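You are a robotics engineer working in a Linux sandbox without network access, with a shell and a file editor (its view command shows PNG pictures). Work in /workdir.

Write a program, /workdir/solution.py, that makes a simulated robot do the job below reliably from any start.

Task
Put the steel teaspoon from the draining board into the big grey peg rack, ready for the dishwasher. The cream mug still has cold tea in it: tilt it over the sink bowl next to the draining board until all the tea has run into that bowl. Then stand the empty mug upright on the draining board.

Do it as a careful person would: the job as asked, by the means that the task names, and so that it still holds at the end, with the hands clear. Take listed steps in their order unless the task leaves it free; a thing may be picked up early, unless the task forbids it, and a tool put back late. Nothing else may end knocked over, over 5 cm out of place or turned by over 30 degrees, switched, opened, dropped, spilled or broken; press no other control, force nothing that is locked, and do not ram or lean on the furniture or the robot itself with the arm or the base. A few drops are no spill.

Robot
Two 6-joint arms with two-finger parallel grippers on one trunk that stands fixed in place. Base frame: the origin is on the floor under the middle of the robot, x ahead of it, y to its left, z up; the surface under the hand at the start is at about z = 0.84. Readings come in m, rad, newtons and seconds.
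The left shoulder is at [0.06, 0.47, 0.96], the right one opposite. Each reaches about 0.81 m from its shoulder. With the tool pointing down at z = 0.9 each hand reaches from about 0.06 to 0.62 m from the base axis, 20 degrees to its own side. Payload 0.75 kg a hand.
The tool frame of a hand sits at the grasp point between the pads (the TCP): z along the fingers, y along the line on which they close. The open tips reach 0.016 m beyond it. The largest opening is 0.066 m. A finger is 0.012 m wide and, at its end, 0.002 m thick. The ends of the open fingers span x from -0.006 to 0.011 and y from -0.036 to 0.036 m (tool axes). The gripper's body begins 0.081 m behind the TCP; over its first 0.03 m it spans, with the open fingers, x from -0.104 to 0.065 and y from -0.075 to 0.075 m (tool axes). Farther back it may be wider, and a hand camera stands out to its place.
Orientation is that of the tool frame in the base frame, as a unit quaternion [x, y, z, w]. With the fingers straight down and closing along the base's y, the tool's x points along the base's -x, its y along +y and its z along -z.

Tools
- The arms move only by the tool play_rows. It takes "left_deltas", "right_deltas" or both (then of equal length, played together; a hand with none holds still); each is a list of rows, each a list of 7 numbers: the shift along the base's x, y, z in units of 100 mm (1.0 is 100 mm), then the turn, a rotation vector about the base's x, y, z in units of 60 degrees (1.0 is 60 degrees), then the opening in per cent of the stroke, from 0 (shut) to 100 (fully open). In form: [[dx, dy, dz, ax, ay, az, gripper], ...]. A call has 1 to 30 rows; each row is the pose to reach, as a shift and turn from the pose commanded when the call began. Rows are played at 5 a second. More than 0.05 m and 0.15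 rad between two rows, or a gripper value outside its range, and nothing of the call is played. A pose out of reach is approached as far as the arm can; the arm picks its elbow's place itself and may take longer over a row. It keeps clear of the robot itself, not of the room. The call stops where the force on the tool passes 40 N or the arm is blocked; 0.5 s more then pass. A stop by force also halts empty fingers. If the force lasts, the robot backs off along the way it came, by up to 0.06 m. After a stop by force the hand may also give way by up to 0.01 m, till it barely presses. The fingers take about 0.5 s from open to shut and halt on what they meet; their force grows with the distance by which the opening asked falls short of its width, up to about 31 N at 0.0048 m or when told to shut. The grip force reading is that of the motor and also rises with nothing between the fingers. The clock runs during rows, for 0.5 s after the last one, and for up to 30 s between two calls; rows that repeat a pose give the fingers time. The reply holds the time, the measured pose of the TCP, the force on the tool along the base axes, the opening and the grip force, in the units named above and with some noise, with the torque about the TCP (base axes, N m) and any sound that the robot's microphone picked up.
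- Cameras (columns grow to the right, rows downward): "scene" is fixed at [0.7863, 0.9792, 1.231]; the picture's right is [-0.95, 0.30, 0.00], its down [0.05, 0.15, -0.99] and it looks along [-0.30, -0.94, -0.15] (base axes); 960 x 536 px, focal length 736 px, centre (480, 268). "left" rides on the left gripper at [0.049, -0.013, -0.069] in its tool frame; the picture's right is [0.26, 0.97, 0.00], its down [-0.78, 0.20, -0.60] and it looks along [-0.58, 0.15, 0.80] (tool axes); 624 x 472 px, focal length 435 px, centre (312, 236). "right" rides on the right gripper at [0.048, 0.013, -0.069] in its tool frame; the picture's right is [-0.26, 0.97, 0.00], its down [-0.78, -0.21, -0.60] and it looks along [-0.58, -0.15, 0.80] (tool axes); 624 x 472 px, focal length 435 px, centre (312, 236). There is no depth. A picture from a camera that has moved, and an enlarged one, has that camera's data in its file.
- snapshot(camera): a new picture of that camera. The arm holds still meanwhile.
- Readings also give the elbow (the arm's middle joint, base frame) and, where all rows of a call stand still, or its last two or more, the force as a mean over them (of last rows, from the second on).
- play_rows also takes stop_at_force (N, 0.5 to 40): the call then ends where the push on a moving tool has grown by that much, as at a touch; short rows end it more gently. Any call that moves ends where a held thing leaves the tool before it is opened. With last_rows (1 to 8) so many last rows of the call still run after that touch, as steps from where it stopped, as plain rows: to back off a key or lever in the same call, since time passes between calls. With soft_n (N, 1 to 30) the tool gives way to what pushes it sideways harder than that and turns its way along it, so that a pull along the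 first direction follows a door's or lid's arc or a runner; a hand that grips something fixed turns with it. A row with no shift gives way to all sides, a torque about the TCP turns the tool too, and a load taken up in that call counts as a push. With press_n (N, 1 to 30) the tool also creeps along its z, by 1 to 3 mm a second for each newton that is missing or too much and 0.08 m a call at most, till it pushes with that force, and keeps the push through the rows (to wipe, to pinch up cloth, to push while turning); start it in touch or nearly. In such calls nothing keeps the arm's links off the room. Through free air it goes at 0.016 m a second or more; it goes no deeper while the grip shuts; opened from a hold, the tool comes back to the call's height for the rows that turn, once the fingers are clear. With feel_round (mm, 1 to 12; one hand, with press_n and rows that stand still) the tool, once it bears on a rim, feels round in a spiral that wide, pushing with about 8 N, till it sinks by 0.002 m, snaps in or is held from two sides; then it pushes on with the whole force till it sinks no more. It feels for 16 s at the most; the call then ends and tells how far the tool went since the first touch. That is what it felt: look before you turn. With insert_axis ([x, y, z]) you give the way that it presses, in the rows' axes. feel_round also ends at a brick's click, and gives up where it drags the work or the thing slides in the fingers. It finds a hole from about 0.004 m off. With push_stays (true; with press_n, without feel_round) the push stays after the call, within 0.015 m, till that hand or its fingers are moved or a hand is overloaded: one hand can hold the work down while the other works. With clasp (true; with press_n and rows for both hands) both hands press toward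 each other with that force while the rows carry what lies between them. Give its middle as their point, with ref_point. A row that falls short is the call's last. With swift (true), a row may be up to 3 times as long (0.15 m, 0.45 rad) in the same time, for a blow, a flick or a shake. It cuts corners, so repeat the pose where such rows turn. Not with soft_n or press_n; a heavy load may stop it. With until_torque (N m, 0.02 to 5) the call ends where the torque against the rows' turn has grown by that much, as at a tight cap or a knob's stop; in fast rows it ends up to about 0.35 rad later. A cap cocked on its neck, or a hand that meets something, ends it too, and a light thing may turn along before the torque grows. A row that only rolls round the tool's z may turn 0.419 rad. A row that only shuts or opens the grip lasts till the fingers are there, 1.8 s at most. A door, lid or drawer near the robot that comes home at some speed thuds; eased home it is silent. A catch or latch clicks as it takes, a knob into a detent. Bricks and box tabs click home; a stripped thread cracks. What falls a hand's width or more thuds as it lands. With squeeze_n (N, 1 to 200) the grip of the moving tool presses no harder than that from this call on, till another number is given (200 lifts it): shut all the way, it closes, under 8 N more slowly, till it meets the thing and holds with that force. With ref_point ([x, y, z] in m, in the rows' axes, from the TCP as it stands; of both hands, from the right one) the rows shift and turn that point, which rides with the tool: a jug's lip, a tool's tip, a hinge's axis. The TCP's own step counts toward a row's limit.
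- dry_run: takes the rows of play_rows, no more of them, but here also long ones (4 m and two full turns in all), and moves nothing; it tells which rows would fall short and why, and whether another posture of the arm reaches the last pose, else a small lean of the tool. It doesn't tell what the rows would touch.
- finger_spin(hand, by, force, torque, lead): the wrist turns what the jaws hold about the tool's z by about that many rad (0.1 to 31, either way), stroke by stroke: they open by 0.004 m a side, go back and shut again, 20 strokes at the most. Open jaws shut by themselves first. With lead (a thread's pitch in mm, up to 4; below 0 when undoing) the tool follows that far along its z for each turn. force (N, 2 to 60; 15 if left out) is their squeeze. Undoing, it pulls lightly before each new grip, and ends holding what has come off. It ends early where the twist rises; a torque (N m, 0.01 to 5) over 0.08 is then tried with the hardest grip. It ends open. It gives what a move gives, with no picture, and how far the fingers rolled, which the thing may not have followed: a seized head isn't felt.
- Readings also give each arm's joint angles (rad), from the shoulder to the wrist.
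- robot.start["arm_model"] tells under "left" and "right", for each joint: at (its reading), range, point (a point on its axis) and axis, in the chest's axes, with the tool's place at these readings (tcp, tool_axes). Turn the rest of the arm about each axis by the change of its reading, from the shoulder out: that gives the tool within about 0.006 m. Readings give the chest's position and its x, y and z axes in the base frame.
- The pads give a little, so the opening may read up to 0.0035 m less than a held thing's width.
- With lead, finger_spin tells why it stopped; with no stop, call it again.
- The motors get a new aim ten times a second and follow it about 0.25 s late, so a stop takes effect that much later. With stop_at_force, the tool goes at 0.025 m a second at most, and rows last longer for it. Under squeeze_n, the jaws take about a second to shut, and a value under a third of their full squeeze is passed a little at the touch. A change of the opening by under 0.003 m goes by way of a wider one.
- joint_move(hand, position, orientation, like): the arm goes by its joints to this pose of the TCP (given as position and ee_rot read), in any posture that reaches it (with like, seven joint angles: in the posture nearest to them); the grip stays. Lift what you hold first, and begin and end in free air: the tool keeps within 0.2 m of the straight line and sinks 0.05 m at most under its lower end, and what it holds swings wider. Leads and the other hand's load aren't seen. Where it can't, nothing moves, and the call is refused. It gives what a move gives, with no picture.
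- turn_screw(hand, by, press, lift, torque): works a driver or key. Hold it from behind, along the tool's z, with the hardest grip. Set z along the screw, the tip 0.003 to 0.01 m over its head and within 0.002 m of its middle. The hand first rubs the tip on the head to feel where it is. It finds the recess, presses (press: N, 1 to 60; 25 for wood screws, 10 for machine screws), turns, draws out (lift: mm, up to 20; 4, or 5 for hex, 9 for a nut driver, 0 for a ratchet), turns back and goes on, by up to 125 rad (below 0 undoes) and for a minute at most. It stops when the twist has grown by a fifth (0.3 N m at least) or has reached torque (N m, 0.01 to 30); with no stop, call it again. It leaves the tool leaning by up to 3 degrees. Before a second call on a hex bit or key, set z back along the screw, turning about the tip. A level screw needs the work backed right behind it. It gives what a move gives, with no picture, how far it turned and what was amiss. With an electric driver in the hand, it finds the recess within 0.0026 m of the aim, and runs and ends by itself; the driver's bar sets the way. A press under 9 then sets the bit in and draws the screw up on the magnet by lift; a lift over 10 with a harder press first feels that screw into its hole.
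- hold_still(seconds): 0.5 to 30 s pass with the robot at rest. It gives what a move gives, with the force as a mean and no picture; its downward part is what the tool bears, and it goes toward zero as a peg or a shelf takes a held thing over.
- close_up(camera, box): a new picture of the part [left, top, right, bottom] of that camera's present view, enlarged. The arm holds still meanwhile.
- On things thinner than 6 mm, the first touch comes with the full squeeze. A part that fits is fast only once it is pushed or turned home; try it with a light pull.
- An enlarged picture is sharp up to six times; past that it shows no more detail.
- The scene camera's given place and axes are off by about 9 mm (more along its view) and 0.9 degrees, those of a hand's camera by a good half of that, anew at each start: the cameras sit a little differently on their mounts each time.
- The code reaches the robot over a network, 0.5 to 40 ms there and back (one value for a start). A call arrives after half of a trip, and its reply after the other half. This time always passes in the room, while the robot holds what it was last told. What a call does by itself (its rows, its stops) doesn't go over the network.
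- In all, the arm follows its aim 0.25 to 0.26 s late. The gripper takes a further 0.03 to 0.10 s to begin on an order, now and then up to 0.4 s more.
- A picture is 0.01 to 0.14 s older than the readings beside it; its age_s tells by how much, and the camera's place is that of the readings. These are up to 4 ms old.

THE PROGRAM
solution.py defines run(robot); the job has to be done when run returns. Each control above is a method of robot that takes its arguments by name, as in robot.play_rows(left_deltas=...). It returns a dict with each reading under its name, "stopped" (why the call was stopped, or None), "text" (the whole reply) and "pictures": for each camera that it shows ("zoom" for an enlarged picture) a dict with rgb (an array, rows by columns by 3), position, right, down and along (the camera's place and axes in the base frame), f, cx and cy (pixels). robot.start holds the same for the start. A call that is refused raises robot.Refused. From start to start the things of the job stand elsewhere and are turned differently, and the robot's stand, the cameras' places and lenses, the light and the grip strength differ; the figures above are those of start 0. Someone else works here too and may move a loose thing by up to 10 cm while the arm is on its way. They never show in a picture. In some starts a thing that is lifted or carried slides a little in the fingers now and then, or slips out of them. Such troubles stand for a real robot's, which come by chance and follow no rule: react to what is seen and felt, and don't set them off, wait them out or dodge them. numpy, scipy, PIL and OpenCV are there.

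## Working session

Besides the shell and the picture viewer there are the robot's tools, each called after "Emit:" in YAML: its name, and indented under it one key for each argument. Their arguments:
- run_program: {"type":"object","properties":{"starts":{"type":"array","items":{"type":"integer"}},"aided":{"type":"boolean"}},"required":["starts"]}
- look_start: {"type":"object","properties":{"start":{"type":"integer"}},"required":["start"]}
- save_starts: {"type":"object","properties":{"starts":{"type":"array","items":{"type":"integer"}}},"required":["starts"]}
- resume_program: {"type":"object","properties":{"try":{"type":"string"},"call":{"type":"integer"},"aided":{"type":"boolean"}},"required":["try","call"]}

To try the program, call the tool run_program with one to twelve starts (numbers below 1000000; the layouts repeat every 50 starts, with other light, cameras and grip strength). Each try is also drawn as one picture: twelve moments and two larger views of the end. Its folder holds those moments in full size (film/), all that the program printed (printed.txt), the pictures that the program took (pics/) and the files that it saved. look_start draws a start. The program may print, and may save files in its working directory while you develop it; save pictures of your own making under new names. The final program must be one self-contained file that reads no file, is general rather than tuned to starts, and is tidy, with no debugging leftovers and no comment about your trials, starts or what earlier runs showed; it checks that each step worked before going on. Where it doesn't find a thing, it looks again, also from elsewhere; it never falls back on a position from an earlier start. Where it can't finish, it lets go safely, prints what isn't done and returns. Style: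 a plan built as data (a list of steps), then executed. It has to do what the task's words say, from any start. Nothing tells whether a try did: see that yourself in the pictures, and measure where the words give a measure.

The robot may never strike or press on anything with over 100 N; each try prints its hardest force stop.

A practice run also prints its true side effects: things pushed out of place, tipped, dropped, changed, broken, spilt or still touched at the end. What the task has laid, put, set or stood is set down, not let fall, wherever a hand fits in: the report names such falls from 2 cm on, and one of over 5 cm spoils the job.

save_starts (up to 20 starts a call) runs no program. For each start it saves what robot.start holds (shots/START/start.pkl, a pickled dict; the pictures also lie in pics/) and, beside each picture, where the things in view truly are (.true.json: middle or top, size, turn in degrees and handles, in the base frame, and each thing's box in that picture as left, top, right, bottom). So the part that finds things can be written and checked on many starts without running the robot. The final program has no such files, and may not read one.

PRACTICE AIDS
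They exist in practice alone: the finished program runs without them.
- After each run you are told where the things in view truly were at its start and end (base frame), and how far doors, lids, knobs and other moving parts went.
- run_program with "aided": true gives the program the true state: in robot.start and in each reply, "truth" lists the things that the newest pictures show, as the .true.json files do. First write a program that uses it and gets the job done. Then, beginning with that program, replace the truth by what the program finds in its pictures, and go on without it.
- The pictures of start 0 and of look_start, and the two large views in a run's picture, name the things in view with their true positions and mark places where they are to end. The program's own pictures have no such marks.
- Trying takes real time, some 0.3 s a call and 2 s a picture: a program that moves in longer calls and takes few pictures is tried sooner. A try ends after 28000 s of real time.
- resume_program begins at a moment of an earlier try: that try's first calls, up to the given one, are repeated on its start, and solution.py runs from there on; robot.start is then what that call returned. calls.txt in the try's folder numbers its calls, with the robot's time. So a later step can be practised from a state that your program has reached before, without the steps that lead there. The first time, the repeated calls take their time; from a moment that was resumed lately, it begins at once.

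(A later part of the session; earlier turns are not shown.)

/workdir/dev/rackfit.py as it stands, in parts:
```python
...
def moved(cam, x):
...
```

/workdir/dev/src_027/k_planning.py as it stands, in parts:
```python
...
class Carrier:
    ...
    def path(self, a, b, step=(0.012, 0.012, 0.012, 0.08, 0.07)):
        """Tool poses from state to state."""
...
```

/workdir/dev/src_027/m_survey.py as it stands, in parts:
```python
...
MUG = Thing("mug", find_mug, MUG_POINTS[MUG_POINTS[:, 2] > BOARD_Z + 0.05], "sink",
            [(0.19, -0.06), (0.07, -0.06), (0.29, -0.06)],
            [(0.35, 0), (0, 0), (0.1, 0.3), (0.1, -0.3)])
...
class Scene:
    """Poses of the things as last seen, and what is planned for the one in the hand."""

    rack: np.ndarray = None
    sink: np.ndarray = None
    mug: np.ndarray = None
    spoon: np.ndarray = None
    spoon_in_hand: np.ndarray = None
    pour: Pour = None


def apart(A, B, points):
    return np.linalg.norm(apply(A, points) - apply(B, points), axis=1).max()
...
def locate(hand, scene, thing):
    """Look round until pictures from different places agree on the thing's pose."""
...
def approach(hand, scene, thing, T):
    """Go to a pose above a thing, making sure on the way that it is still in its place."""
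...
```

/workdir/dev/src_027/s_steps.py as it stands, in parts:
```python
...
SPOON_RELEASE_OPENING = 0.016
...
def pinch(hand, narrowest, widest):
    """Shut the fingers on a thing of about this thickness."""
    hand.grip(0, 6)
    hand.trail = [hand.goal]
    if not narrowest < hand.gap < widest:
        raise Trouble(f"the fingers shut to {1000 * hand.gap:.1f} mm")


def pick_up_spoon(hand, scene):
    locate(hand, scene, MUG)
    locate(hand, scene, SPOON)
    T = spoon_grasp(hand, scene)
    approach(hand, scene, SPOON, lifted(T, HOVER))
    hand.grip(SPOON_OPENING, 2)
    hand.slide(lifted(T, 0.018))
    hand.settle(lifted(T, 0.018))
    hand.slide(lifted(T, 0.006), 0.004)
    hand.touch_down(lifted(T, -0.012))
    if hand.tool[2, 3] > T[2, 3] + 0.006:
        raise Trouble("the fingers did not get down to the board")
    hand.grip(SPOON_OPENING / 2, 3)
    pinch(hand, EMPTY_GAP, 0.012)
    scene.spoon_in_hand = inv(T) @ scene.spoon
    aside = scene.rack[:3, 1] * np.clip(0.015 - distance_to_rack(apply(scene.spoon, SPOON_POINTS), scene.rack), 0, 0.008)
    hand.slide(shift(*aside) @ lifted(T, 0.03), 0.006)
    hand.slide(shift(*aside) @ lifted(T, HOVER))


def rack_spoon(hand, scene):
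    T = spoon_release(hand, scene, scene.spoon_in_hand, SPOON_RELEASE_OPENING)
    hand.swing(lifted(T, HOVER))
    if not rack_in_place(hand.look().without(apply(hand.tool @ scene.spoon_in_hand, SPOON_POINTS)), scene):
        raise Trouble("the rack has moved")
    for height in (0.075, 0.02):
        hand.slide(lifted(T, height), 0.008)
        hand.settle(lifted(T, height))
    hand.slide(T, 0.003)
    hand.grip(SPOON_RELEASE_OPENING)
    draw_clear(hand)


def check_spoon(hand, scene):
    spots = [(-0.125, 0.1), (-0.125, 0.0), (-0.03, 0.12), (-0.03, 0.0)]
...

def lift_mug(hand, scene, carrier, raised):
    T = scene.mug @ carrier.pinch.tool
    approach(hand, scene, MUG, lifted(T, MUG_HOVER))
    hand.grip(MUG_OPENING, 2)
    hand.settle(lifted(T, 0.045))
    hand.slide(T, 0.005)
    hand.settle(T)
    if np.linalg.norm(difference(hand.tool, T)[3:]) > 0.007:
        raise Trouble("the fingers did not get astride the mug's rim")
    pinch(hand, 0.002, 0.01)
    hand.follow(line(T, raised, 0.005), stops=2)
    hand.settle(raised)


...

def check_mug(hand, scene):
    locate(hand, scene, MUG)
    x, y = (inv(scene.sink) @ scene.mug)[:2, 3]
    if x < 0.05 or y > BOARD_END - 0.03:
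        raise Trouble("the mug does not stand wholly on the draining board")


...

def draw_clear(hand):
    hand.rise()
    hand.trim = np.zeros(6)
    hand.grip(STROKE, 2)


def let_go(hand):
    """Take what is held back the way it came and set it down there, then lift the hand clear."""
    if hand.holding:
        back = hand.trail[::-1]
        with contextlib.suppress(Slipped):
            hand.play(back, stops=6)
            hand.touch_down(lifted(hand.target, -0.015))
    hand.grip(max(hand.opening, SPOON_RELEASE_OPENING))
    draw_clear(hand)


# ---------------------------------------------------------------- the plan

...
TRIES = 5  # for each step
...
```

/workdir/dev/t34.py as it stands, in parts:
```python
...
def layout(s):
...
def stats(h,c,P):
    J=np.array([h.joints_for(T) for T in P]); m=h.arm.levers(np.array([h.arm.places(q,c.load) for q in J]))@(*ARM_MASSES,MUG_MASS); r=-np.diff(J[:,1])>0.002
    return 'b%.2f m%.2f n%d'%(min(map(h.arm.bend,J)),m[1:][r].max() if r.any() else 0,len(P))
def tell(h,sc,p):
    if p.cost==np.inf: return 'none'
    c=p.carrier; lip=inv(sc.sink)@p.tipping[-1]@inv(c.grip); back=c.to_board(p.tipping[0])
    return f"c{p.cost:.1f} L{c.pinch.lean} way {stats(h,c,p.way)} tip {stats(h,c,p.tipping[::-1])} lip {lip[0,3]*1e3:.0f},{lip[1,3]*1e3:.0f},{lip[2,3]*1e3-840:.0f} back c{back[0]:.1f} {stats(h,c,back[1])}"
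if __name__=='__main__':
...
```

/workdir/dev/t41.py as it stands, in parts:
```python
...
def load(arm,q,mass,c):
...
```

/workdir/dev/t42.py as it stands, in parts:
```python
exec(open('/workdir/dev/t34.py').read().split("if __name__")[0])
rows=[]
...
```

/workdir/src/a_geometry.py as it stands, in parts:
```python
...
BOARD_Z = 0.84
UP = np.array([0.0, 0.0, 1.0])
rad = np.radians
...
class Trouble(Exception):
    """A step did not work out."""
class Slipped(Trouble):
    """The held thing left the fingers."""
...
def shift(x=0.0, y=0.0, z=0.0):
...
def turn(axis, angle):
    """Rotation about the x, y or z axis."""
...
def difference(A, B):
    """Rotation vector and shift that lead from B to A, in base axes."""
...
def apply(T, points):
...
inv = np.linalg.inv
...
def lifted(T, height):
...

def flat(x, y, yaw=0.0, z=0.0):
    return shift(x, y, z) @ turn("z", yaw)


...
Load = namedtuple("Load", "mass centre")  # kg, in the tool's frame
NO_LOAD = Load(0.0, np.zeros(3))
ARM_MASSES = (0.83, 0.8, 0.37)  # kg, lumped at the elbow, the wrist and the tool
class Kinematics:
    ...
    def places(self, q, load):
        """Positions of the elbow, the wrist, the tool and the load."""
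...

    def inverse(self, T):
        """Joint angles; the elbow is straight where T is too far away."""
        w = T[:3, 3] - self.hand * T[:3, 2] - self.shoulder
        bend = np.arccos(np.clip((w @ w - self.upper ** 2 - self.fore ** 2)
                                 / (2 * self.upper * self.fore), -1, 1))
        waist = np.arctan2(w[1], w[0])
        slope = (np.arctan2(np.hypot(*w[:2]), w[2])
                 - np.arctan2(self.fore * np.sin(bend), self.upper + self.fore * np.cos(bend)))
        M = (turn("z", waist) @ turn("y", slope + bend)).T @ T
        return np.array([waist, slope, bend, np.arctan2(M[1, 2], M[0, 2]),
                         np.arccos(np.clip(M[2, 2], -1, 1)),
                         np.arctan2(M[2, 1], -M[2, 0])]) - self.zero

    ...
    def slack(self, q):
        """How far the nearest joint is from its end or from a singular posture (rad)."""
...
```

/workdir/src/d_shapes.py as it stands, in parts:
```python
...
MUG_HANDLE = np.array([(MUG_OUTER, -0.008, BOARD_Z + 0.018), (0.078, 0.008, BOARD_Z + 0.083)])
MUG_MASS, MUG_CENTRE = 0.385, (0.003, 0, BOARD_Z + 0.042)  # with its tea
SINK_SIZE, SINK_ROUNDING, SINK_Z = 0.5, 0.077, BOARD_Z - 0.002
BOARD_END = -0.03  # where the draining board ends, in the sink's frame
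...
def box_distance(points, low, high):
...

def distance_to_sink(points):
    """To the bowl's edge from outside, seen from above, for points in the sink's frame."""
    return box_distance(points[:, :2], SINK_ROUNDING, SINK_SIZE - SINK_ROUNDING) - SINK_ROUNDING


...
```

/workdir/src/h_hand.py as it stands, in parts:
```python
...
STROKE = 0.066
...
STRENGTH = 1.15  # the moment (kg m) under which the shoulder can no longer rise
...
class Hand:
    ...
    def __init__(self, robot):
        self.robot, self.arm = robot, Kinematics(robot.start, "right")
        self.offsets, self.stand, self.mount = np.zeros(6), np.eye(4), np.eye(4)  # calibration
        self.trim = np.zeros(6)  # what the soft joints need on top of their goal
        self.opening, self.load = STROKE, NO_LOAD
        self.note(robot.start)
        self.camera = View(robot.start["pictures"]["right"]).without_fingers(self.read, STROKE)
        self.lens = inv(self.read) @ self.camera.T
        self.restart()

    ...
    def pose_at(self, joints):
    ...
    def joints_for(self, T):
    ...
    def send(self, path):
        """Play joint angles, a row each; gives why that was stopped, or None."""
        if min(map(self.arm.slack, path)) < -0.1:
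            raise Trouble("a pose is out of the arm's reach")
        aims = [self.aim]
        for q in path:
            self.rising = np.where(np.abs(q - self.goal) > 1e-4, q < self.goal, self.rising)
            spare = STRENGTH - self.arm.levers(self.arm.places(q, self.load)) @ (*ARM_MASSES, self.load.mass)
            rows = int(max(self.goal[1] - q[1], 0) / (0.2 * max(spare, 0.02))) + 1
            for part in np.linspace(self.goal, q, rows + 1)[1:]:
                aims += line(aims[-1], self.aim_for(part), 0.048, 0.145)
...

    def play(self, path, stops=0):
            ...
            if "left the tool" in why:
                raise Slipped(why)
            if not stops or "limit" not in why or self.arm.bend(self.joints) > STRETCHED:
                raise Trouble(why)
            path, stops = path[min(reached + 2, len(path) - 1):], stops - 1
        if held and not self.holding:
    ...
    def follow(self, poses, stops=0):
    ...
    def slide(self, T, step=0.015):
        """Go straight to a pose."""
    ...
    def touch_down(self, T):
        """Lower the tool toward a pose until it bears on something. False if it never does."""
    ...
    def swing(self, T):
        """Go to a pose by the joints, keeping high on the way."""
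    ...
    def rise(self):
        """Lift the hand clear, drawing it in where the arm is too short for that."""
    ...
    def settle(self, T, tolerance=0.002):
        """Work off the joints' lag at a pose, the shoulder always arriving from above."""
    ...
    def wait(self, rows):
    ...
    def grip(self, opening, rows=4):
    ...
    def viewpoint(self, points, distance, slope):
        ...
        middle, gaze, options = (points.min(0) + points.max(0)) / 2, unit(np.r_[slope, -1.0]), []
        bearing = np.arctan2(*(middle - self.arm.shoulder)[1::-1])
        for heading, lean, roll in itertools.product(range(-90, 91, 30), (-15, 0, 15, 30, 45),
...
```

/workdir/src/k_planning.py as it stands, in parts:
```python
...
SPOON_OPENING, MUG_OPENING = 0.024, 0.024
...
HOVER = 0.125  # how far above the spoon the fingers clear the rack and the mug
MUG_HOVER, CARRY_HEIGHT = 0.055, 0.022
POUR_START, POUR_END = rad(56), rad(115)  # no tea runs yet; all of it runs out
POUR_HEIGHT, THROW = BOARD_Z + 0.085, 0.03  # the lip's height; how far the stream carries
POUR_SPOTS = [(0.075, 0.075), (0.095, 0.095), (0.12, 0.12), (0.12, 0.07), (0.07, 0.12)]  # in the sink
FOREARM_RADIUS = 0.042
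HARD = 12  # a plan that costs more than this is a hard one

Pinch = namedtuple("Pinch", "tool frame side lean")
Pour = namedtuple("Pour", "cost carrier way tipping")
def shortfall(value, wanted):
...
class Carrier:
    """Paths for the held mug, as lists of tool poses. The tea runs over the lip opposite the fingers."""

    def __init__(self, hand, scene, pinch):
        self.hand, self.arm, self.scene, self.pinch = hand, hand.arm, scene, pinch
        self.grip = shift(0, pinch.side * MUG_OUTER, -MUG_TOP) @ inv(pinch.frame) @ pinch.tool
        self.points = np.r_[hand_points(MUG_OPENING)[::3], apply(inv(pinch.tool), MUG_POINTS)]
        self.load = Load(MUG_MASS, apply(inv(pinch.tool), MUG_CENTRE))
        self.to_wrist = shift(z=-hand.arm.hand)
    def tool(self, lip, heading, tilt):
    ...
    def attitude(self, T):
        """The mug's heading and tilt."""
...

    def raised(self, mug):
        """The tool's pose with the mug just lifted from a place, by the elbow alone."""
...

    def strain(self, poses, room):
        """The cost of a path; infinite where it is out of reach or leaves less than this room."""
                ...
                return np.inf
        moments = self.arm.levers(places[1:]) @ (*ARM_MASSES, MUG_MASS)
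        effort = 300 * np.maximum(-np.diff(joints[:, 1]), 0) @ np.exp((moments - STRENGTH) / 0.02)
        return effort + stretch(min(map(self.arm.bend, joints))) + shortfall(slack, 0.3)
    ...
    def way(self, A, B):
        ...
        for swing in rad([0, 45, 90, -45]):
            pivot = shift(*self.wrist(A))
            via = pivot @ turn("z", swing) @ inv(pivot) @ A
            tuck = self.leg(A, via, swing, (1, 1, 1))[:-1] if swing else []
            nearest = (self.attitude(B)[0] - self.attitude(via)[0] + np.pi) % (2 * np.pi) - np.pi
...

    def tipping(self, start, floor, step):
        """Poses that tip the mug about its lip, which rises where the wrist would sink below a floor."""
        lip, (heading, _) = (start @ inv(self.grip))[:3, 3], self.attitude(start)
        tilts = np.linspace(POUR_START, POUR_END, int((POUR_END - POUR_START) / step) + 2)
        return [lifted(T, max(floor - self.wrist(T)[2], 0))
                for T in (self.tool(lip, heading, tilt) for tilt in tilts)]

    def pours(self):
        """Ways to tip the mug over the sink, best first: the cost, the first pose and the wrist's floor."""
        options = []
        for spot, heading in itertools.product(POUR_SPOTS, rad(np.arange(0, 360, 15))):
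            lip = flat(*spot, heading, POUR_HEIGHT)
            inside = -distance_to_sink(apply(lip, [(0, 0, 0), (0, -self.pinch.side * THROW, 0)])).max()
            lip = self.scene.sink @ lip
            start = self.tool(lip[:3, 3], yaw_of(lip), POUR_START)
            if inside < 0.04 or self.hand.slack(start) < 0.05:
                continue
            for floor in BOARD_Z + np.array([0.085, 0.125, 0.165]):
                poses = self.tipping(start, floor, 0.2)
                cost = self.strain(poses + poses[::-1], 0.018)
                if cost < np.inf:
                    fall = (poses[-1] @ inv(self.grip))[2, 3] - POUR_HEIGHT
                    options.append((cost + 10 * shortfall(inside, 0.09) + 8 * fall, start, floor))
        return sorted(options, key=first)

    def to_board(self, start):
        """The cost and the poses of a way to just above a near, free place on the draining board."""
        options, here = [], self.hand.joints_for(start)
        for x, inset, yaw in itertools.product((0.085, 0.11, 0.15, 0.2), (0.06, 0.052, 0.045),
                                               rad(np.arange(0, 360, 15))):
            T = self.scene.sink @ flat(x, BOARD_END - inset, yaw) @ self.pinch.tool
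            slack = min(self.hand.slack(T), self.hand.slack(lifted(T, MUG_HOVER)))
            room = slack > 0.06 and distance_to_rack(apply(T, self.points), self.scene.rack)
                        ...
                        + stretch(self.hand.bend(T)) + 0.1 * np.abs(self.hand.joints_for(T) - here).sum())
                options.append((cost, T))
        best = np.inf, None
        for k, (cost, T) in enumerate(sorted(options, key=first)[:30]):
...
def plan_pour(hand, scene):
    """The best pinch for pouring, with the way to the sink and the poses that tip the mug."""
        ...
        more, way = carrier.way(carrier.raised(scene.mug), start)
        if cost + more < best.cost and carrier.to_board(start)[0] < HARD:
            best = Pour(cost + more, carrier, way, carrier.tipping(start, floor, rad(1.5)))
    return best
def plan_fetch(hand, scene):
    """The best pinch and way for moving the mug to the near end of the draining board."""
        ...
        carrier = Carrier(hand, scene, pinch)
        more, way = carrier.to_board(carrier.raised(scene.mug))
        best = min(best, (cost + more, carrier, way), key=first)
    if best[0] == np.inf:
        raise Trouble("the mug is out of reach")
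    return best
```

```bash
cd /workdir; python3 - <<'E'
p='src/k_planning.py'; s=open(p).read()
a=s.index('    def raised(self, mug):'); b=s.index('    def strain(')
s=s[:a]+'''    def by_elbow(self, T, height):
        """The pose that the elbow alone reaches from T, the wrist at this height and the tool unturned."""
        q = self.hand.joints_for(T)
        elbow, wrist = self.arm.places(q, NO_LOAD)[:2, 2]
        slopes = np.arccos(np.clip((wrist - elbow + np.array([0, height - self.wrist(T)[2]])) / self.arm.fore, -1, 1))
        q[2] += slopes[1] - slopes[0]
        return shift(*self.wrist(self.hand.pose_at(q)) - self.wrist(T)) @ T

    def raised(self, mug):
        """The tool's pose with the mug just lifted from a place."""
        T = mug @ self.pinch.tool
        return self.by_elbow(T, self.wrist(T)[2] + CARRY_HEIGHT)

'''+s[b:]
a=s.index('    def tipping('); b=s.index('    def to_board(')
s=s[:a]+'''    def tipping(self, start, floor, step):
        """Poses that tip the mug with the shoulder at rest, the lip kept low and the wrist above a floor."""
        poses, (heading, _) = [], self.attitude(start)
        for tilt in np.linspace(POUR_START, POUR_END, int((POUR_END - POUR_START) / step) + 2):
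            T = self.tool(POUR_HEIGHT * UP, heading, tilt)
            poses.append(self.by_elbow(shift(*self.wrist(start) - self.wrist(T)) @ T, max(self.wrist(T)[2], floor)))
        return poses

    def pours(self):
        """Ways to tip the mug over the sink, best first: the cost, the first pose and the wrist's floor."""
        options = []
        for spot, heading in itertools.product(POUR_SPOTS, rad(np.arange(0, 360, 15))):
            start = self.tool(apply(self.scene.sink, (*spot, POUR_HEIGHT)), heading, POUR_START)
            if self.hand.slack(start) < 0.05:
                continue
            throw = apply(turn("z", heading), (0, -self.pinch.side * THROW, 0))
            for floor in BOARD_Z + np.array([0.085, 0.125, 0.165, 0.19]):
                poses = self.tipping(start, floor, 0.2)
                lips = np.array([(T @ inv(self.grip))[:3, 3] for T in poses[1:]])
                inside = -distance_to_sink(np.r_[lips, lips + throw], self.scene.sink).max()
                cost = self.strain(poses, 0.018) if inside > 0.025 else np.inf
                if cost < np.inf:
                    options.append((cost + 10 * shortfall(inside, 0.08) + 12 * (lips[:, 2].mean() - POUR_HEIGHT),
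                                    start, floor))
        return sorted(options, key=first)

'''+s[b:]
s=s.replace('''    def __init__(self, hand, scene, pinch):
        self.hand, self.arm''','''    def __init__(self, hand, scene, pinch, mass=MUG_MASS + TEA_MASS):
        self.hand, self.arm''').replace("self.load = Load(MUG_MASS, ","self.load = Load(mass, ").replace("@ (*ARM_MASSES, MUG_MASS)","@ (*ARM_MASSES, self.load.mass)")
s=s.replace("if cost + more < best.cost and carrier.to_board(start)[0] < HARD:\n            best = Pour(cost + more, carrier, way, carrier.tipping(start, floor, rad(1.5)))",
"if cost + more < best.cost:\n            more += max(Carrier(hand, scene, pinch, MUG_MASS).to_board(start)[0] - 2, 0)\n            best = min(best, Pour(cost + more, carrier, way, carrier.tipping(start, floor, rad(1.5))), key=first)")
s=s.replace("POUR_HEIGHT, THROW = BOARD_Z + 0.085, 0.03","POUR_HEIGHT, THROW = BOARD_Z + 0.077, 0.03")
s=s.replace("POUR_SPOTS = [(0.075, 0.075), (0.095, 0.095), (0.12, 0.12), (0.12, 0.07), (0.07, 0.12)]","POUR_SPOTS = [(0.045, 0.045), (0.055, 0.055), (0.07, 0.07), (0.09, 0.09), (0.09, 0.055), (0.055, 0.09)]")
open(p,'w').write(s)
p='src/d_shapes.py'; s=open(p).read()
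s=s.replace("MUG_MASS, MUG_CENTRE = 0.385, (0.003, 0, BOARD_Z + 0.042)  # with its tea","MUG_MASS, TEA_MASS, MUG_CENTRE = 0.3, 0.085, (0.003, 0, BOARD_Z + 0.042)")
s=s.replace('''def distance_to_sink(points):
    """To the bowl's edge from outside, seen from above, for points in the sink's frame."""
    return box_distance(points[:, :2], SINK_ROUNDING, SINK_SIZE - SINK_ROUNDING) - SINK_ROUNDING''','''def distance_to_sink(points, sink):
    """For each point, as seen from above; negative over the bowl."""
    return box_distance(apply(inv(sink), points)[:, :2], SINK_ROUNDING, SINK_SIZE - SINK_ROUNDING) - SINK_ROUNDING''')
open(p,'w').write(s)
p='dev/t34.py'; s=open(p).read()
s=s.replace("(*ARM_MASSES,MUG_MASS)","(*ARM_MASSES,c.load.mass)").replace("back=c.to_board(p.tipping[0])","e=Carrier(h,sc,c.pinch,MUG_MASS); back=e.to_board(p.tipping[0]); l0=inv(sc.sink)@p.tipping[0]@inv(c.grip)").replace("{stats(h,c,back[1])}","{stats(h,e,back[1])}").replace("tip {stats(h,c,p.tipping[::-1])} lip ","lip {l0[0,3]*1e3:.0f},{l0[1,3]*1e3:.0f}>")
open(p,'w').write(s)
E
(OMP_NUM_THREADS=1 timeout 500 python3 dev/t34.py 0 3 4 9 13 > /tmp/a.txt 2>&1 &  OMP_NUM_THREADS=1 timeout 500 python3 dev/t34.py 5 16 30 35 29 > /tmp/b.txt 2>&1; wait); cat /tmp/a.txt /tmp/b.txt
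```

```text
0 c4.5 L25 way b0.71 m1.10 n22 lip 90,90>59,162,193 back c1.0 b0.89 m1.08 n22 6s
3 none 0s
    fetch c7.1 L50 b0.79 m1.08 n61 10s -> c7.6 L25 way b0.72 m0.00 n27 lip 55,55>26,130,193 back c1.5 b0.71 m1.07 n37
4 none 0s
    fetch c14.9 L60 b0.65 m1.12 n72 32s -> c7.4 L25 way b0.72 m0.00 n22 lip 55,55>26,130,193 back c1.6 b0.71 m1.07 n37
9 c2.1 L20 way b0.74 m0.00 n23 lip 90,90>166,71,169 back c1.8 b0.71 m1.10 n49 8s
13 c1.3 L5 way b0.84 m0.99 n24 lip 90,90>88,145,173 back c0.5 b1.06 m0.99 n22 10s
5 c0.9 L0 way b0.80 m0.99 n22 lip 90,90>144,88,133 back c0.6 b0.80 m1.08 n22 4s
16 none 0s
    fetch c4.6 L45 b0.77 m1.03 n57 3s -> c7.2 L25 way b0.72 m0.00 n22 lip 55,55>26,130,193 back c1.4 b0.71 m1.06 n37
30 c23.0 L25 way b0.47 m1.13 n37 lip 90,55>141,104,166 back c5.8 b0.62 m1.03 n71 11s
    fetch c3.7 L30 b0.73 m1.06 n57 3s -> c4.2 L20 way b0.70 m0.00 n22 lip 90,55>56,123,169 back c2.2 b0.70 m1.07 n37
35 none 0s
    fetch c9.4 L55 b0.78 m1.04 n51 2s -> c11.6 L25 way b0.62 m0.00 n37 lip 55,55>132,39,168 back c5.4 b0.64 m1.07 n38
29 none 0s
    fetch c7.7 L45 b0.64 m1.08 n64 14s -> c4.2 L25 way b0.76 m0.00 n22 lip 90,55>54,121,168 back c1.1 b0.78 m1.06 n37
```

```bash
cd /workdir; python3 - <<'E'
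p='src/k_planning.py'; s=open(p).read()
a=s.index('    def tipping('); b=s.index('    def to_board(')
s=s[:a]+'''    def lip(self, T):
        return (T @ inv(self.grip))[:3, 3]

    def tipping(self, start, floor, step):
        """Poses that tip the mug while the shoulder rests.

        The elbow keeps the lip low, though the wrist above a floor; the waist keeps it on its bearing.
        """
        poses, (heading, _) = [], self.attitude(start)
        for tilt in np.linspace(POUR_START, POUR_END, int((POUR_END - POUR_START) / step) + 2):
            T = self.tool(POUR_HEIGHT * UP, heading, tilt)
            T = self.by_elbow(shift(*self.wrist(start) - self.wrist(T)) @ T, max(self.wrist(T)[2], floor))
            poses.append(swung(T, self.arm.shoulder, self.arm.bearing(self.lip(start)) - self.arm.bearing(self.lip(T))))
        return poses

    def pours(self):
        """Ways to tip the mug over the sink, best first: the cost, the first pose and the wrist's floor."""
        options = []
        for spot, heading in itertools.product(POUR_SPOTS, rad(np.arange(0, 360, 15))):
            start = self.tool(apply(self.scene.sink, (*spot, POUR_HEIGHT)), heading, POUR_START)
            if self.hand.slack(start) < 0.05:
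                continue
            throw = apply(turn("z", heading), (0, -self.pinch.side * THROW, 0))
            for floor in BOARD_Z + np.array([0.085, 0.125, 0.165, 0.19]):
                poses = self.tipping(start, floor, 0.2)
                lips = np.array([self.lip(T) for T in poses[1:]])
                inside = -distance_to_sink(np.r_[lips, lips + throw], self.scene.sink).max()
                cost = self.strain(poses, 0.018) if inside > 0.025 else np.inf
                if cost < np.inf:
                    options.append((cost + 10 * shortfall(inside, 0.08) + 12 * (lips[:, 2].mean() - POUR_HEIGHT),
                                    start, floor))
        return sorted(options, key=first)

'''+s[b:]
s=s.replace('''            pivot = shift(*self.wrist(A))
            via = pivot @ turn("z", swing) @ inv(pivot) @ A
''','''            via = swung(A, self.wrist(A), swing)
''')
open(p,'w').write(s)
p='src/a_geometry.py'; s=open(p).read()
s=s.replace('''def flat(x''','''def swung(T, pivot, angle):
    """T turned about the upright through a point."""
    return shift(*pivot) @ turn("z", angle) @ shift(*-pivot) @ T


def flat(x''')
s=s.replace('''    def inverse(self, T):''','''    def bearing(self, point):
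        return np.arctan2(*(point - self.shoulder)[1::-1])

    def inverse(self, T):''')
open(p,'w').write(s)
p='src/h_hand.py'; s=open(p).read()
s=s.replace("bearing = np.arctan2(*(middle - self.arm.shoulder)[1::-1])","bearing = self.arm.bearing(middle)")
open(p,'w').write(s)
p='dev/t34.py'; s=open(p).read()
s=s.replace("back c{back","in {-distance_to_sink(np.array([c.lip(T) for T in p.tipping[6:]]),sc.sink).max()*1e3:.0f} z90 {c.lip(p.tipping[23])[2]*1e3-840:.0f} back c{back")
open(p,'w').write(s)
E
(OMP_NUM_THREADS=1 timeout 500 python3 dev/t34.py 0 3 4 9 13 > /tmp/a.txt 2>&1 &  OMP_NUM_THREADS=1 timeout 500 python3 dev/t34.py 5 16 30 35 29 > /tmp/b.txt 2>&1; wait); cat /tmp/a.txt /tmp/b.txt
```

```text
0 c2.9 L25 way b0.70 m0.00 n22 lip 90,90>101,106,168 in 93 z90 90 back c1.2 b0.80 m1.09 n22 5s
3 none 0s
    fetch c7.1 L50 b0.79 m1.08 n61 13s -> c5.9 L25 way b0.72 m0.00 n27 lip 55,55>78,87,168 in 57 z90 90 back c1.5 b0.71 m1.07 n37
4 none 0s
    fetch c14.9 L60 b0.65 m1.12 n72 31s -> c5.8 L25 way b0.72 m0.00 n22 lip 55,55>78,87,168 in 57 z90 90 back c1.6 b0.71 m1.07 n37
9 c2.1 L20 way b0.74 m0.00 n23 lip 90,90>96,98,129 in 93 z90 77 back c1.8 b0.71 m1.10 n49 9s
13 c1.2 L0 way b0.84 m0.00 n22 lip 90,90>108,116,173 in 96 z90 90 back c0.5 b0.93 m1.02 n22 14s
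5 c0.8 L0 way b0.80 m0.00 n22 lip 90,90>105,114,133 in 98 z90 77 back c0.6 b0.79 m1.08 n22 5s
16 none 0s
    fetch c4.6 L45 b0.77 m1.03 n57 3s -> c5.6 L25 way b0.72 m0.00 n22 lip 55,55>78,87,168 in 57 z90 90 back c1.4 b0.71 m1.06 n37
30 c22.8 L25 way b0.47 m1.13 n37 lip 90,55>129,112,166 in 71 z90 90 back c5.8 b0.62 m1.03 n71 13s
    fetch c3.7 L30 b0.73 m1.06 n57 3s -> c3.9 L20 way b0.70 m0.00 n22 lip 70,70>93,106,169 in 77 z90 90 back c2.3 b0.70 m1.07 n37
35 none 0s
    fetch c9.4 L55 b0.78 m1.04 n51 3s -> c12.6 L25 way b0.62 m0.00 n37 lip 55,55>64,68,128 in 56 z90 77 back c5.4 b0.64 m1.07 n38
29 none 0s
    fetch c7.7 L45 b0.64 m1.08 n64 10s -> c3.5 L25 way b0.71 m0.00 n22 lip 55,90>67,111,128 in 62 z90 77 back c1.9 b0.71 m1.08 n37
```

```bash
cd /workdir; cat > dev/t43.py <<'E'
exec(open('/workdir/dev/t34.py').read().split("if __name__")[0])
h,sc=layout(int(sys.argv[1]))
for x in (0.085,0.07):
  for yaw in range(0,360,45):
    sc.mug=sc.sink@flat(x,BOARD_END-0.055,rad(yaw)); p=plan_pour(h,sc); print(x,yaw,'side',p.carrier and p.carrier.pinch.side,tell(h,sc,p),flush=True)
E
(OMP_NUM_THREADS=1 timeout 550 python3 dev/t43.py 35 > /tmp/a.txt 2>&1 &  OMP_NUM_THREADS=1 timeout 550 python3 dev/t43.py 30 > /tmp/b.txt 2>&1; wait); cut -c1-110 /tmp/a.txt /tmp/b.txt
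```

```text
0.085 0 side 1 c5.6 L25 way b0.72 m0.00 n22 lip 55,55>78,87,168 in 57 z90 90 back c1.5 b0.71 m1.07 n37
0.085 45 side 1 c5.6 L25 way b0.72 m0.00 n22 lip 55,55>78,87,168 in 57 z90 90 back c1.5 b0.71 m1.07 n37
0.085 90 side 1 c5.6 L25 way b0.72 m0.00 n22 lip 55,55>78,87,168 in 57 z90 90 back c1.5 b0.71 m1.07 n37
0.085 135 side 1 c5.8 L25 way b0.72 m0.00 n23 lip 55,55>78,87,168 in 57 z90 90 back c1.5 b0.71 m1.07 n37
0.085 180 side 1 c6.0 L25 way b0.70 m0.00 n22 lip 55,55>78,87,168 in 57 z90 90 back c1.6 b0.69 m1.07 n37
0.085 225 side None none
0.085 270 side None none
0.085 315 side None none
0.07 0 side 1 c5.6 L25 way b0.72 m0.00 n22 lip 55,55>78,87,168 in 57 z90 90 back c1.5 b0.71 m1.07 n37
0.07 45 side 1 c5.6 L25 way b0.72 m0.00 n22 lip 55,55>78,87,168 in 57 z90 90 back c1.5 b0.71 m1.07 n37
0.07 90 side 1 c5.6 L25 way b0.72 m0.00 n22 lip 55,55>78,87,168 in 57 z90 90 back c1.5 b0.71 m1.07 n37
0.07 135 side 1 c5.8 L25 way b0.72 m0.00 n23 lip 55,55>78,87,168 in 57 z90 90 back c1.5 b0.71 m1.07 n37
0.07 180 side 1 c5.8 L25 way b0.72 m0.00 n22 lip 55,55>78,87,168 in 57 z90 90 back c1.6 b0.69 m1.07 n37
0.07 225 side 1 c5.6 L25 way b0.72 m0.00 n22 lip 55,55>78,87,168 in 57 z90 90 back c2.0 b0.67 m1.07 n37
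0.07 270 side None none
0.07 315 side None none
0.085 0 side 1 c3.9 L20 way b0.70 m0.00 n22 lip 70,70>93,106,169 in 77 z90 90 back c2.3 b0.69 m1.07 n37
0.085 45 side 1 c3.9 L20 way b0.70 m0.00 n22 lip 70,70>93,106,169 in 77 z90 90 back c2.3 b0.70 m1.07 n37
0.085 90 side 1 c3.9 L20 way b0.70 m0.00 n22 lip 70,70>93,106,169 in 77 z90 90 back c2.3 b0.70 m1.07 n37
0.085 135 side 1 c4.1 L20 way b0.70 m0.00 n23 lip 70,70>93,106,169 in 77 z90 90 back c2.3 b0.70 m1.07 n37
0.085 180 side 1 c3.8 L25 way b0.80 m0.00 n22 lip 70,70>91,104,168 in 76 z90 90 back c1.8 b0.78 m1.07 n37
0.085 225 side None none
0.085 270 side None none
0.085 315 side None none
0.07 0 side 1 c3.9 L20 way b0.70 m0.00 n22 lip 70,70>93,106,169 in 77 z90 90 back c2.3 b0.69 m1.07 n37
0.07 45 side 1 c3.9 L20 way b0.70 m0.00 n22 lip 70,70>93,106,169 in 77 z90 90 back c2.3 b0.70 m1.07 n37
0.07 90 side 1 c3.9 L20 way b0.70 m0.00 n22 lip 70,70>93,106,169 in 77 z90 90 back c2.3 b0.70 m1.07 n37
0.07 135 side 1 c4.1 L20 way b0.70 m0.00 n23 lip 70,70>93,106,169 in 77 z90 90 back c2.3 b0.70 m1.07 n37
0.07 180 side 1 c3.8 L25 way b0.80 m0.00 n22 lip 70,70>91,104,168 in 76 z90 90 back c1.8 b0.78 m1.07 n37
0.07 225 side None none
0.07 270 side None none
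0.07 315 side None none
```

```bash
cd /workdir; python3 - <<'E'
p='src/k_planning.py'; s=open(p).read()
s=s.replace('''    def to_board(self, start):
        """The cost and the poses of a way to just above a near, free place on the draining board."""
        options, here = [], self.hand.joints_for(start)
        for x, inset, yaw in itertools.product((0.085, 0.11, 0.15, 0.2), (0.06, 0.052, 0.045),
                                               rad(np.arange(0, 360, 15))):
            T = self.scene.sink @ flat(x, BOARD_END - inset, yaw) @ self.pinch.tool
''','''    def to_board(self, start, for_pouring=False):
        """The cost and the poses of a way to just above a near, free place on the draining board.

        For pouring, the mug's handle had best point away from the rack.
        """
        options, here = [], self.hand.joints_for(start)
        for x, inset, yaw in itertools.product((0.08, 0.11, 0.15, 0.2), (0.06, 0.052, 0.045), range(-95, 265, 15)):
            T = self.scene.sink @ flat(x, BOARD_END - inset, rad(yaw)) @ self.pinch.tool
''')
s=s.replace('''                options.append((cost, T))
        best = np.inf, None''','''                options.append((cost + for_pouring * (max(abs(yaw - 85) - 85, 0) / 20) ** 2, T))
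        best = np.inf, None''')
s=s.replace("carrier.to_board(carrier.raised(scene.mug))","carrier.to_board(carrier.raised(scene.mug), for_pouring=True)")
s=s.replace("(moments - STRENGTH)","(moments - self.hand.strength)").replace("HARD = 12  # a plan that costs more than this is a hard one\n","")
s=s.replace('''        raise Trouble("the mug is out of reach")
    return best
''','''        raise Trouble("the mug is out of reach")
    return best[1:]
''')
open(p,'w').write(s)

p='src/h_hand.py'; s=open(p).read()
s=s.replace("self.opening, self.load = STROKE, NO_LOAD","self.opening, self.load, self.strength = STROKE, NO_LOAD, STRENGTH")
s=s.replace("spare = STRENGTH -","spare = self.strength -").replace("> 1e-4, q <","> 3e-4, q <")
s=s.replace('''                raise Slipped(why)
''','''                raise Slipped(why)
            if self.load.mass and path[-1][1] < self.joints[1] - 0.03:
                self.strength -= 0.02
''')
open(p,'w').write(s)

p='src/m_survey.py'; s=open(p).read()
s=s.replace('''    pour: Pour = None
''','''    pour: Pour = None
    carrier: Carrier = None
    put_back: callable = None
''')
open(p,'w').write(s)

p='src/s_steps.py'; s=open(p).read()
s=s.replace("    hand.trail = [hand.goal]\n","")
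s=s.replace("    scene.spoon_in_hand = inv(T) @ scene.spoon\n","    scene.spoon_in_hand, scene.put_back = inv(T) @ scene.spoon, put_spoon_back\n")
s=s.replace('''    hand.grip(SPOON_RELEASE_OPENING)
    draw_clear(hand)


def check_spoon''','''    release(hand, scene, SPOON_RELEASE_OPENING)


def put_spoon_back(hand, scene):
    T = scene.spoon @ inv(scene.spoon_in_hand)
    hand.rise()
    hand.swing(lifted(T, HOVER))
    hand.slide(lifted(T, 0.015))
    hand.touch_down(lifted(T, -0.012))
    release(hand, scene, SPOON_RELEASE_OPENING)


def check_spoon''')
a=s.index("def lift_mug("); b=s.index("def check_mug(")
s=s[:a]+'''def lift_mug(hand, scene, carrier):
    T, raised = scene.mug @ carrier.pinch.tool, carrier.raised(scene.mug)
    approach(hand, scene, MUG, lifted(T, MUG_HOVER))
    hand.grip(MUG_OPENING, 2)
    hand.settle(lifted(T, 0.045))
    hand.slide(T, 0.005)
    hand.settle(T)
    if np.linalg.norm(difference(hand.tool, T)[3:]) > 0.007:
        raise Trouble("the fingers did not get astride the mug's rim")
    pinch(hand, 0.002, 0.01)
    hand.load, scene.carrier, scene.put_back = carrier.load, carrier, stand_mug
    hand.slide(raised, 0.004)
    hand.wait(2)


def set_mug_down(hand, scene, way):
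    hand.follow(way, stops=2)
    hand.settle(way[-1])
    T = lifted(way[-1], -CARRY_HEIGHT)
    scene.mug = T @ inv(scene.carrier.pinch.tool)
    if not hand.touch_down(lifted(T, -0.018)):
        raise Trouble("the mug does not come to stand")
    release(hand, scene, MUG_OPENING)


def fetch_mug(hand, scene):
    """Plan the pour; a mug that stands badly for it is first moved."""
    for bearable in (7, 12, 40):
        locate(hand, scene, MUG)
        scene.pour = plan_pour(hand, scene)
        if scene.pour.cost < bearable:
            return
        carrier, way = plan_fetch(hand, scene)
        lift_mug(hand, scene, carrier)
        set_mug_down(hand, scene, way)
    raise Trouble("no way to hold the mug for pouring")


def pick_up_mug(hand, scene):
    lift_mug(hand, scene, scene.pour.carrier)


def pour_tea(hand, scene):
    hand.follow(scene.pour.way, stops=2)
    hand.follow(scene.pour.tipping, stops=2)
    hand.wait(20)
    if scene.carrier.attitude(hand.tool)[1] < POUR_END - rad(10):
        raise Trouble("the mug did not tip far enough")
    scene.carrier = Carrier(hand, scene, scene.carrier.pinch, MUG_MASS)
    hand.load = scene.carrier.load


def stand_mug(hand, scene):
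    tilt = scene.carrier.attitude(hand.target)[1]
    if tilt > POUR_START + rad(1):
        back = [T for T in scene.pour.tipping[::2] if scene.carrier.attitude(T)[1] < tilt]
        hand.follow(back[::-1], stops=2)
    way = scene.carrier.to_board(hand.target)[1]
    if way is None:
        raise Trouble("no way back to the draining board")
    set_mug_down(hand, scene, way)


'''+s[b:]
a=s.index("def draw_clear("); b=s.index("# ---------------------------------------------------------------- the plan")
s=s[:a]+'''def release(hand, scene, opening):
    """Open the fingers this far, then lift the hand clear."""
    hand.grip(opening, 5)
    hand.load, scene.put_back = NO_LOAD, None
    hand.rise()
    hand.trim = np.zeros(6)
    hand.grip(STROKE, 2)


def let_go(hand, scene):
    """Set down what is held and lift the hand clear. False where that cannot be done."""
    for _ in range(TRIES):
        try:
            if hand.holding and scene.put_back:
                scene.put_back(hand, scene)
            else:
                release(hand, scene, max(hand.opening, SPOON_OPENING))
            return True
        except (Trouble, hand.robot.Refused) as trouble:
            print(f"Could not draw the hand clear: {trouble}")
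    return False


'''+s[b:]
s=s.replace('''            try:
                let_go(hand)
            except (Trouble, robot.Refused) as more:
                print(f"Could not draw the hand clear: {more}")
                break
            if failures[step.aim] >= TRIES:
''','''            if not let_go(hand, scene) or failures[step.aim] >= TRIES:
''')
open(p,'w').write(s)
E
ls runs/027_start38/pics | head -60 | tr '\n' ' '; cat runs/027_start38/printed.txt | cut -c1-700; cat runs/027_start24/printed.txt | head -3 | cut -c1-400; cat runs/027_start35/printed.txt | cut -c1-900; cat dev/t38.py
```

```text
000_left.json 000_left.png 000_right.json 000_right.png 000_scene.json 000_scene.png 003_right.json 003_right.png 005_right.json 005_right.png 008_right.json 008_right.png 011_right.json 011_right.png 013_right.json 013_right.png 017_right.json 017_right.png 020_right.json 020_right.png 023_right.json 023_right.png 025_right.json 025_right.png 028_right.json 028_right.png 030_right.json 030_right.png 033_right.json 033_right.png 035_right.json 035_right.png 037_right.json 037_right.png 040_right.json 040_right.png 058_scene.json 058_scene.png 067_right.json 067_right.png 069_right.json 069_right.png 071_right.json 071_right.png 074_right.json 074_right.png 076_right.json 076_right.png 079_right.json 079_right.png 081_right.json 081_right.png 084_right.json 084_right.png 086_right.json 086_right.png 088_right.json 088_right.png 091_right.json 091_right.png g5.3 Could not pick up the spoon: the fingers are empty
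Could not pick up the spoon: the spoon is not to be seen
Could not pick up the spoon: the spoon is not to be seen
Could not pick up the spoon: the spoon is not to be seen
Could not pick up the spoon: the spoon is not to be seen
Not done: pick up the spoon; lay the spoon in the rack; see that the spoon is in the rack; get the mug within easy reach; pick up the mug; pour the tea into the sink; stand the mug on the draining board; see that the mug stands upright on the board; take the hand away
Could not pick up the spoon: the fingers shut to 16.0 mm
Traceback (most recent call last):
  File "solution.py", line 1421, in run
g5.4 [stop pick_up_spoon b0.35 stopped in row 7 (right hand): the held ] Could not pick up the spoon: stopped in row 7 (right hand): the held thing left the tool; the commanded pose is now the measured one
g5.7 Could not see that the spoon is in the rack: the spoon is not to be seen in the rack
Could not pick up the spoon: the spoon is not to be seen
Could not pick up the spoon: the spoon is not to be seen
Could not pick up the spoon: the spoon is not to be seen
Could not pick up the spoon: the spoon is not to be seen
Not done: pick up the spoon; lay the spoon in the rack; see that the spoon is in the rack; get the mug within easy reach; pick up the mug; pour the tea into the sink; stand the mug on the draining board; see that the mug stands upright on the board; take the hand away
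exec(open('dev/load.py').read())
V=logviews(sys.argv[1]); ims=[]
for k,v in V.items():
    if any(w in k for w in sys.argv[2:]) or not sys.argv[2:]:
        im=(v.rgb[...,::-1]*(0.6+0.4*v.free[...,None])).astype(np.uint8).copy(); cv2.putText(im,f"{k} {v.l['time']:.0f}s",(5,30),0,1.0,(0,255,255),2); ims.append(cv2.resize(im,(312,236),interpolation=cv2.INTER_AREA))
while len(ims)%5: ims.append(ims[0]*0)
cv2.imwrite('dev/m1.png',np.vstack([np.hstack(ims[k:k+5]) for k in range(0,len(ims),5)]))
```

View /workdir/runs/027_start38/film.png

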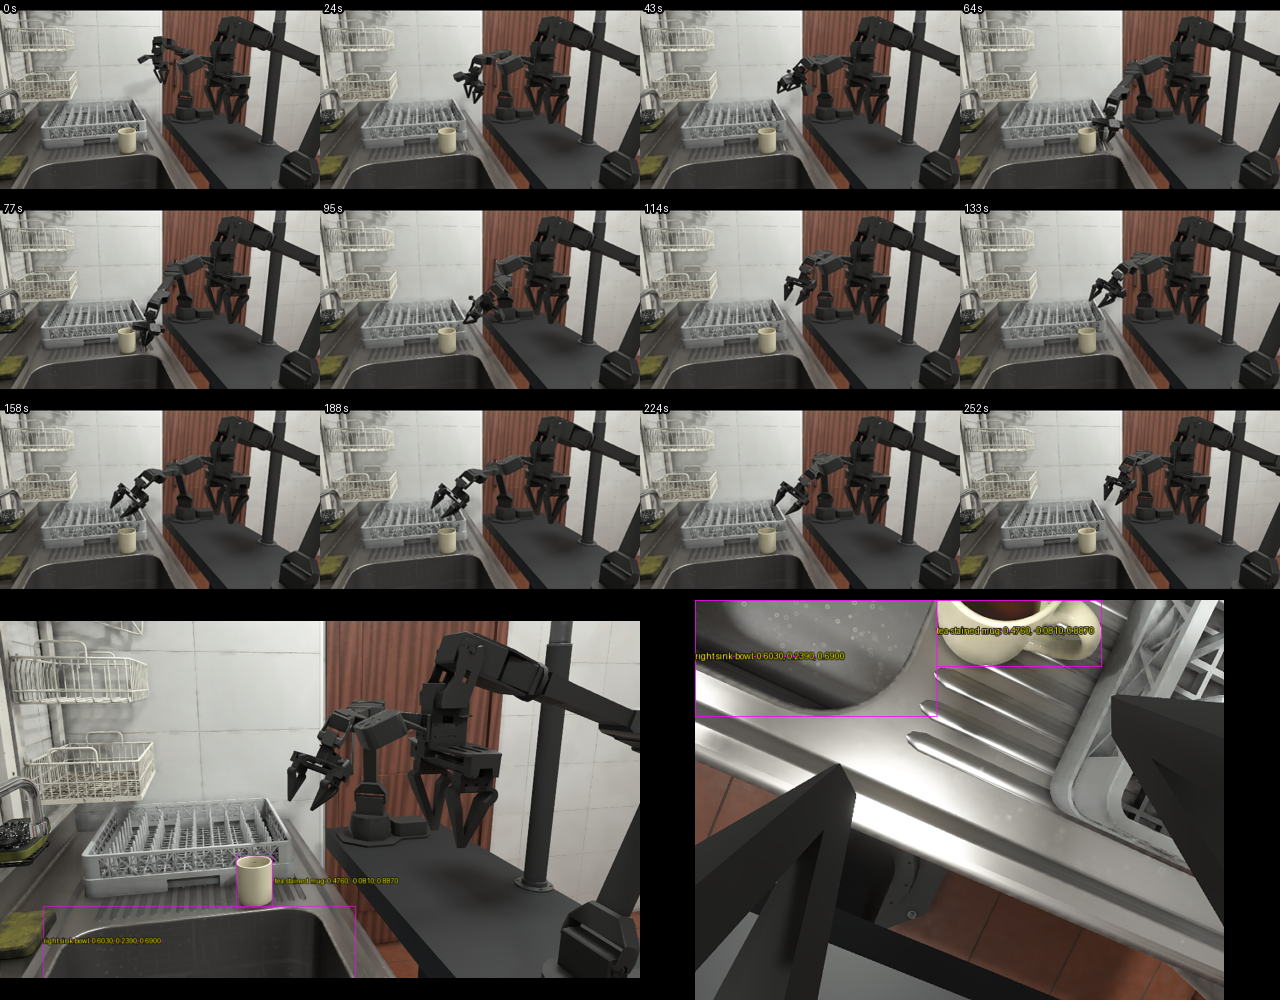

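```bash
cd /workdir; cat > dev/t44.py <<'E'
exec(open('/workdir/dev/load.py').read())
for run in sys.argv[1:]:
    D=pickle.load(open(f'/workdir/runs/{run}/log.pkl','rb'))['log']; last=None
    for l in D:
        t=l['truth']['spoon']; k=t and (tuple(t['centre']),t['yaw'],t.get('tilt'),t.get('foot_top_z'))
        if k!=last: print(run,l['tag'],l['time'],k); last=k
    l=D[-1]; sc=l['scene']; print('sink',sc['sink'][:2,3].round(3),'rackcorner',apply(sc['rack'],(-.25,.25,0))[:2].round(3))
E
python3 dev/t44.py 027_start38 027_start24 027_start35; sed -n 40,68p runs/027_start38/calls.txt | tr '\n' ';'; python3 - <<'E'
import cv2,numpy as np
r='/workdir/runs/027_start38/'
a=cv2.imread(r+'pics/040_right.png'); b=cv2.imread(r+'pics/058_scene.png'); c=cv2.imread(r+'pics/067_right.png')
b=cv2.resize(b[300:480,330:570],(624,472),interpolation=cv2.INTER_CUBIC)
cv2.imwrite('/workdir/dev/m1.png',np.hstack([a,b,c]))
E
```

```text
027_start38 calibrate:0 2.1 ((0.4, -0.09, 0.846), -90.0, 1, [0.838, 0.854])
027_start38 locate_rack:15 88.5 ((0.585, 0.169, 0.555), 62.0, 13, [0.545, 0.566])
sink [ 0.336 -0.001] rackcorner [ 0.356 -0.151]
027_start24 calibrate:0 5.8 ((0.37, -0.025, 0.846), -90.0, 1, [0.838, 0.854])
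sink [0.332 0.039] rackcorner [ 0.321 -0.093]
027_start35 calibrate:0 5.4 ((0.433, -0.031, 0.846), -121.0, 5, [0.837, 0.855])
027_start35 locate_rack:15 94.7 ((0.445, -0.017, 0.846), -136.0, 18, [0.834, 0.858])
027_start35 rack_spoon:21 138.3 ((0.652, -0.341, 0.991), -177.0, 22, [0.969, 1.014])
027_start35 check_spoon:22 164.5 ((0.66, -0.341, 0.86), -179.0, 0, [0.853, 0.867])
sink [0.411 0.023] rackcorner [ 0.433 -0.121]
40 71.1 s play_rows;41 71.9 s play_rows;42 72.6 s play_rows;43 73.4 s play_rows;44 74.1 s play_rows;45 75.5 s play_rows;46 77.4 s play_rows;47 77.4 s snapshot;48 79.4 s play_rows;49 81.3 s play_rows;50 82.9 s play_rows;51 84.0 s play_rows;52 85.5 s play_rows;53 88.5 s play_rows;54 88.6 s snapshot;55 90.6 s play_rows;56 90.7 s snapshot;57 92.6 s play_rows;58 92.6 s snapshot;59 94.8 s play_rows;60 94.8 s snapshot;61 97.7 s play_rows;62 97.7 s snapshot;63 100.5 s play_rows;64 100.6 s snapshot;65 102.8 s play_rows;66 102.9 s snapshot;67 106.3 s play_rows;68 106.3 s snapshot;
```

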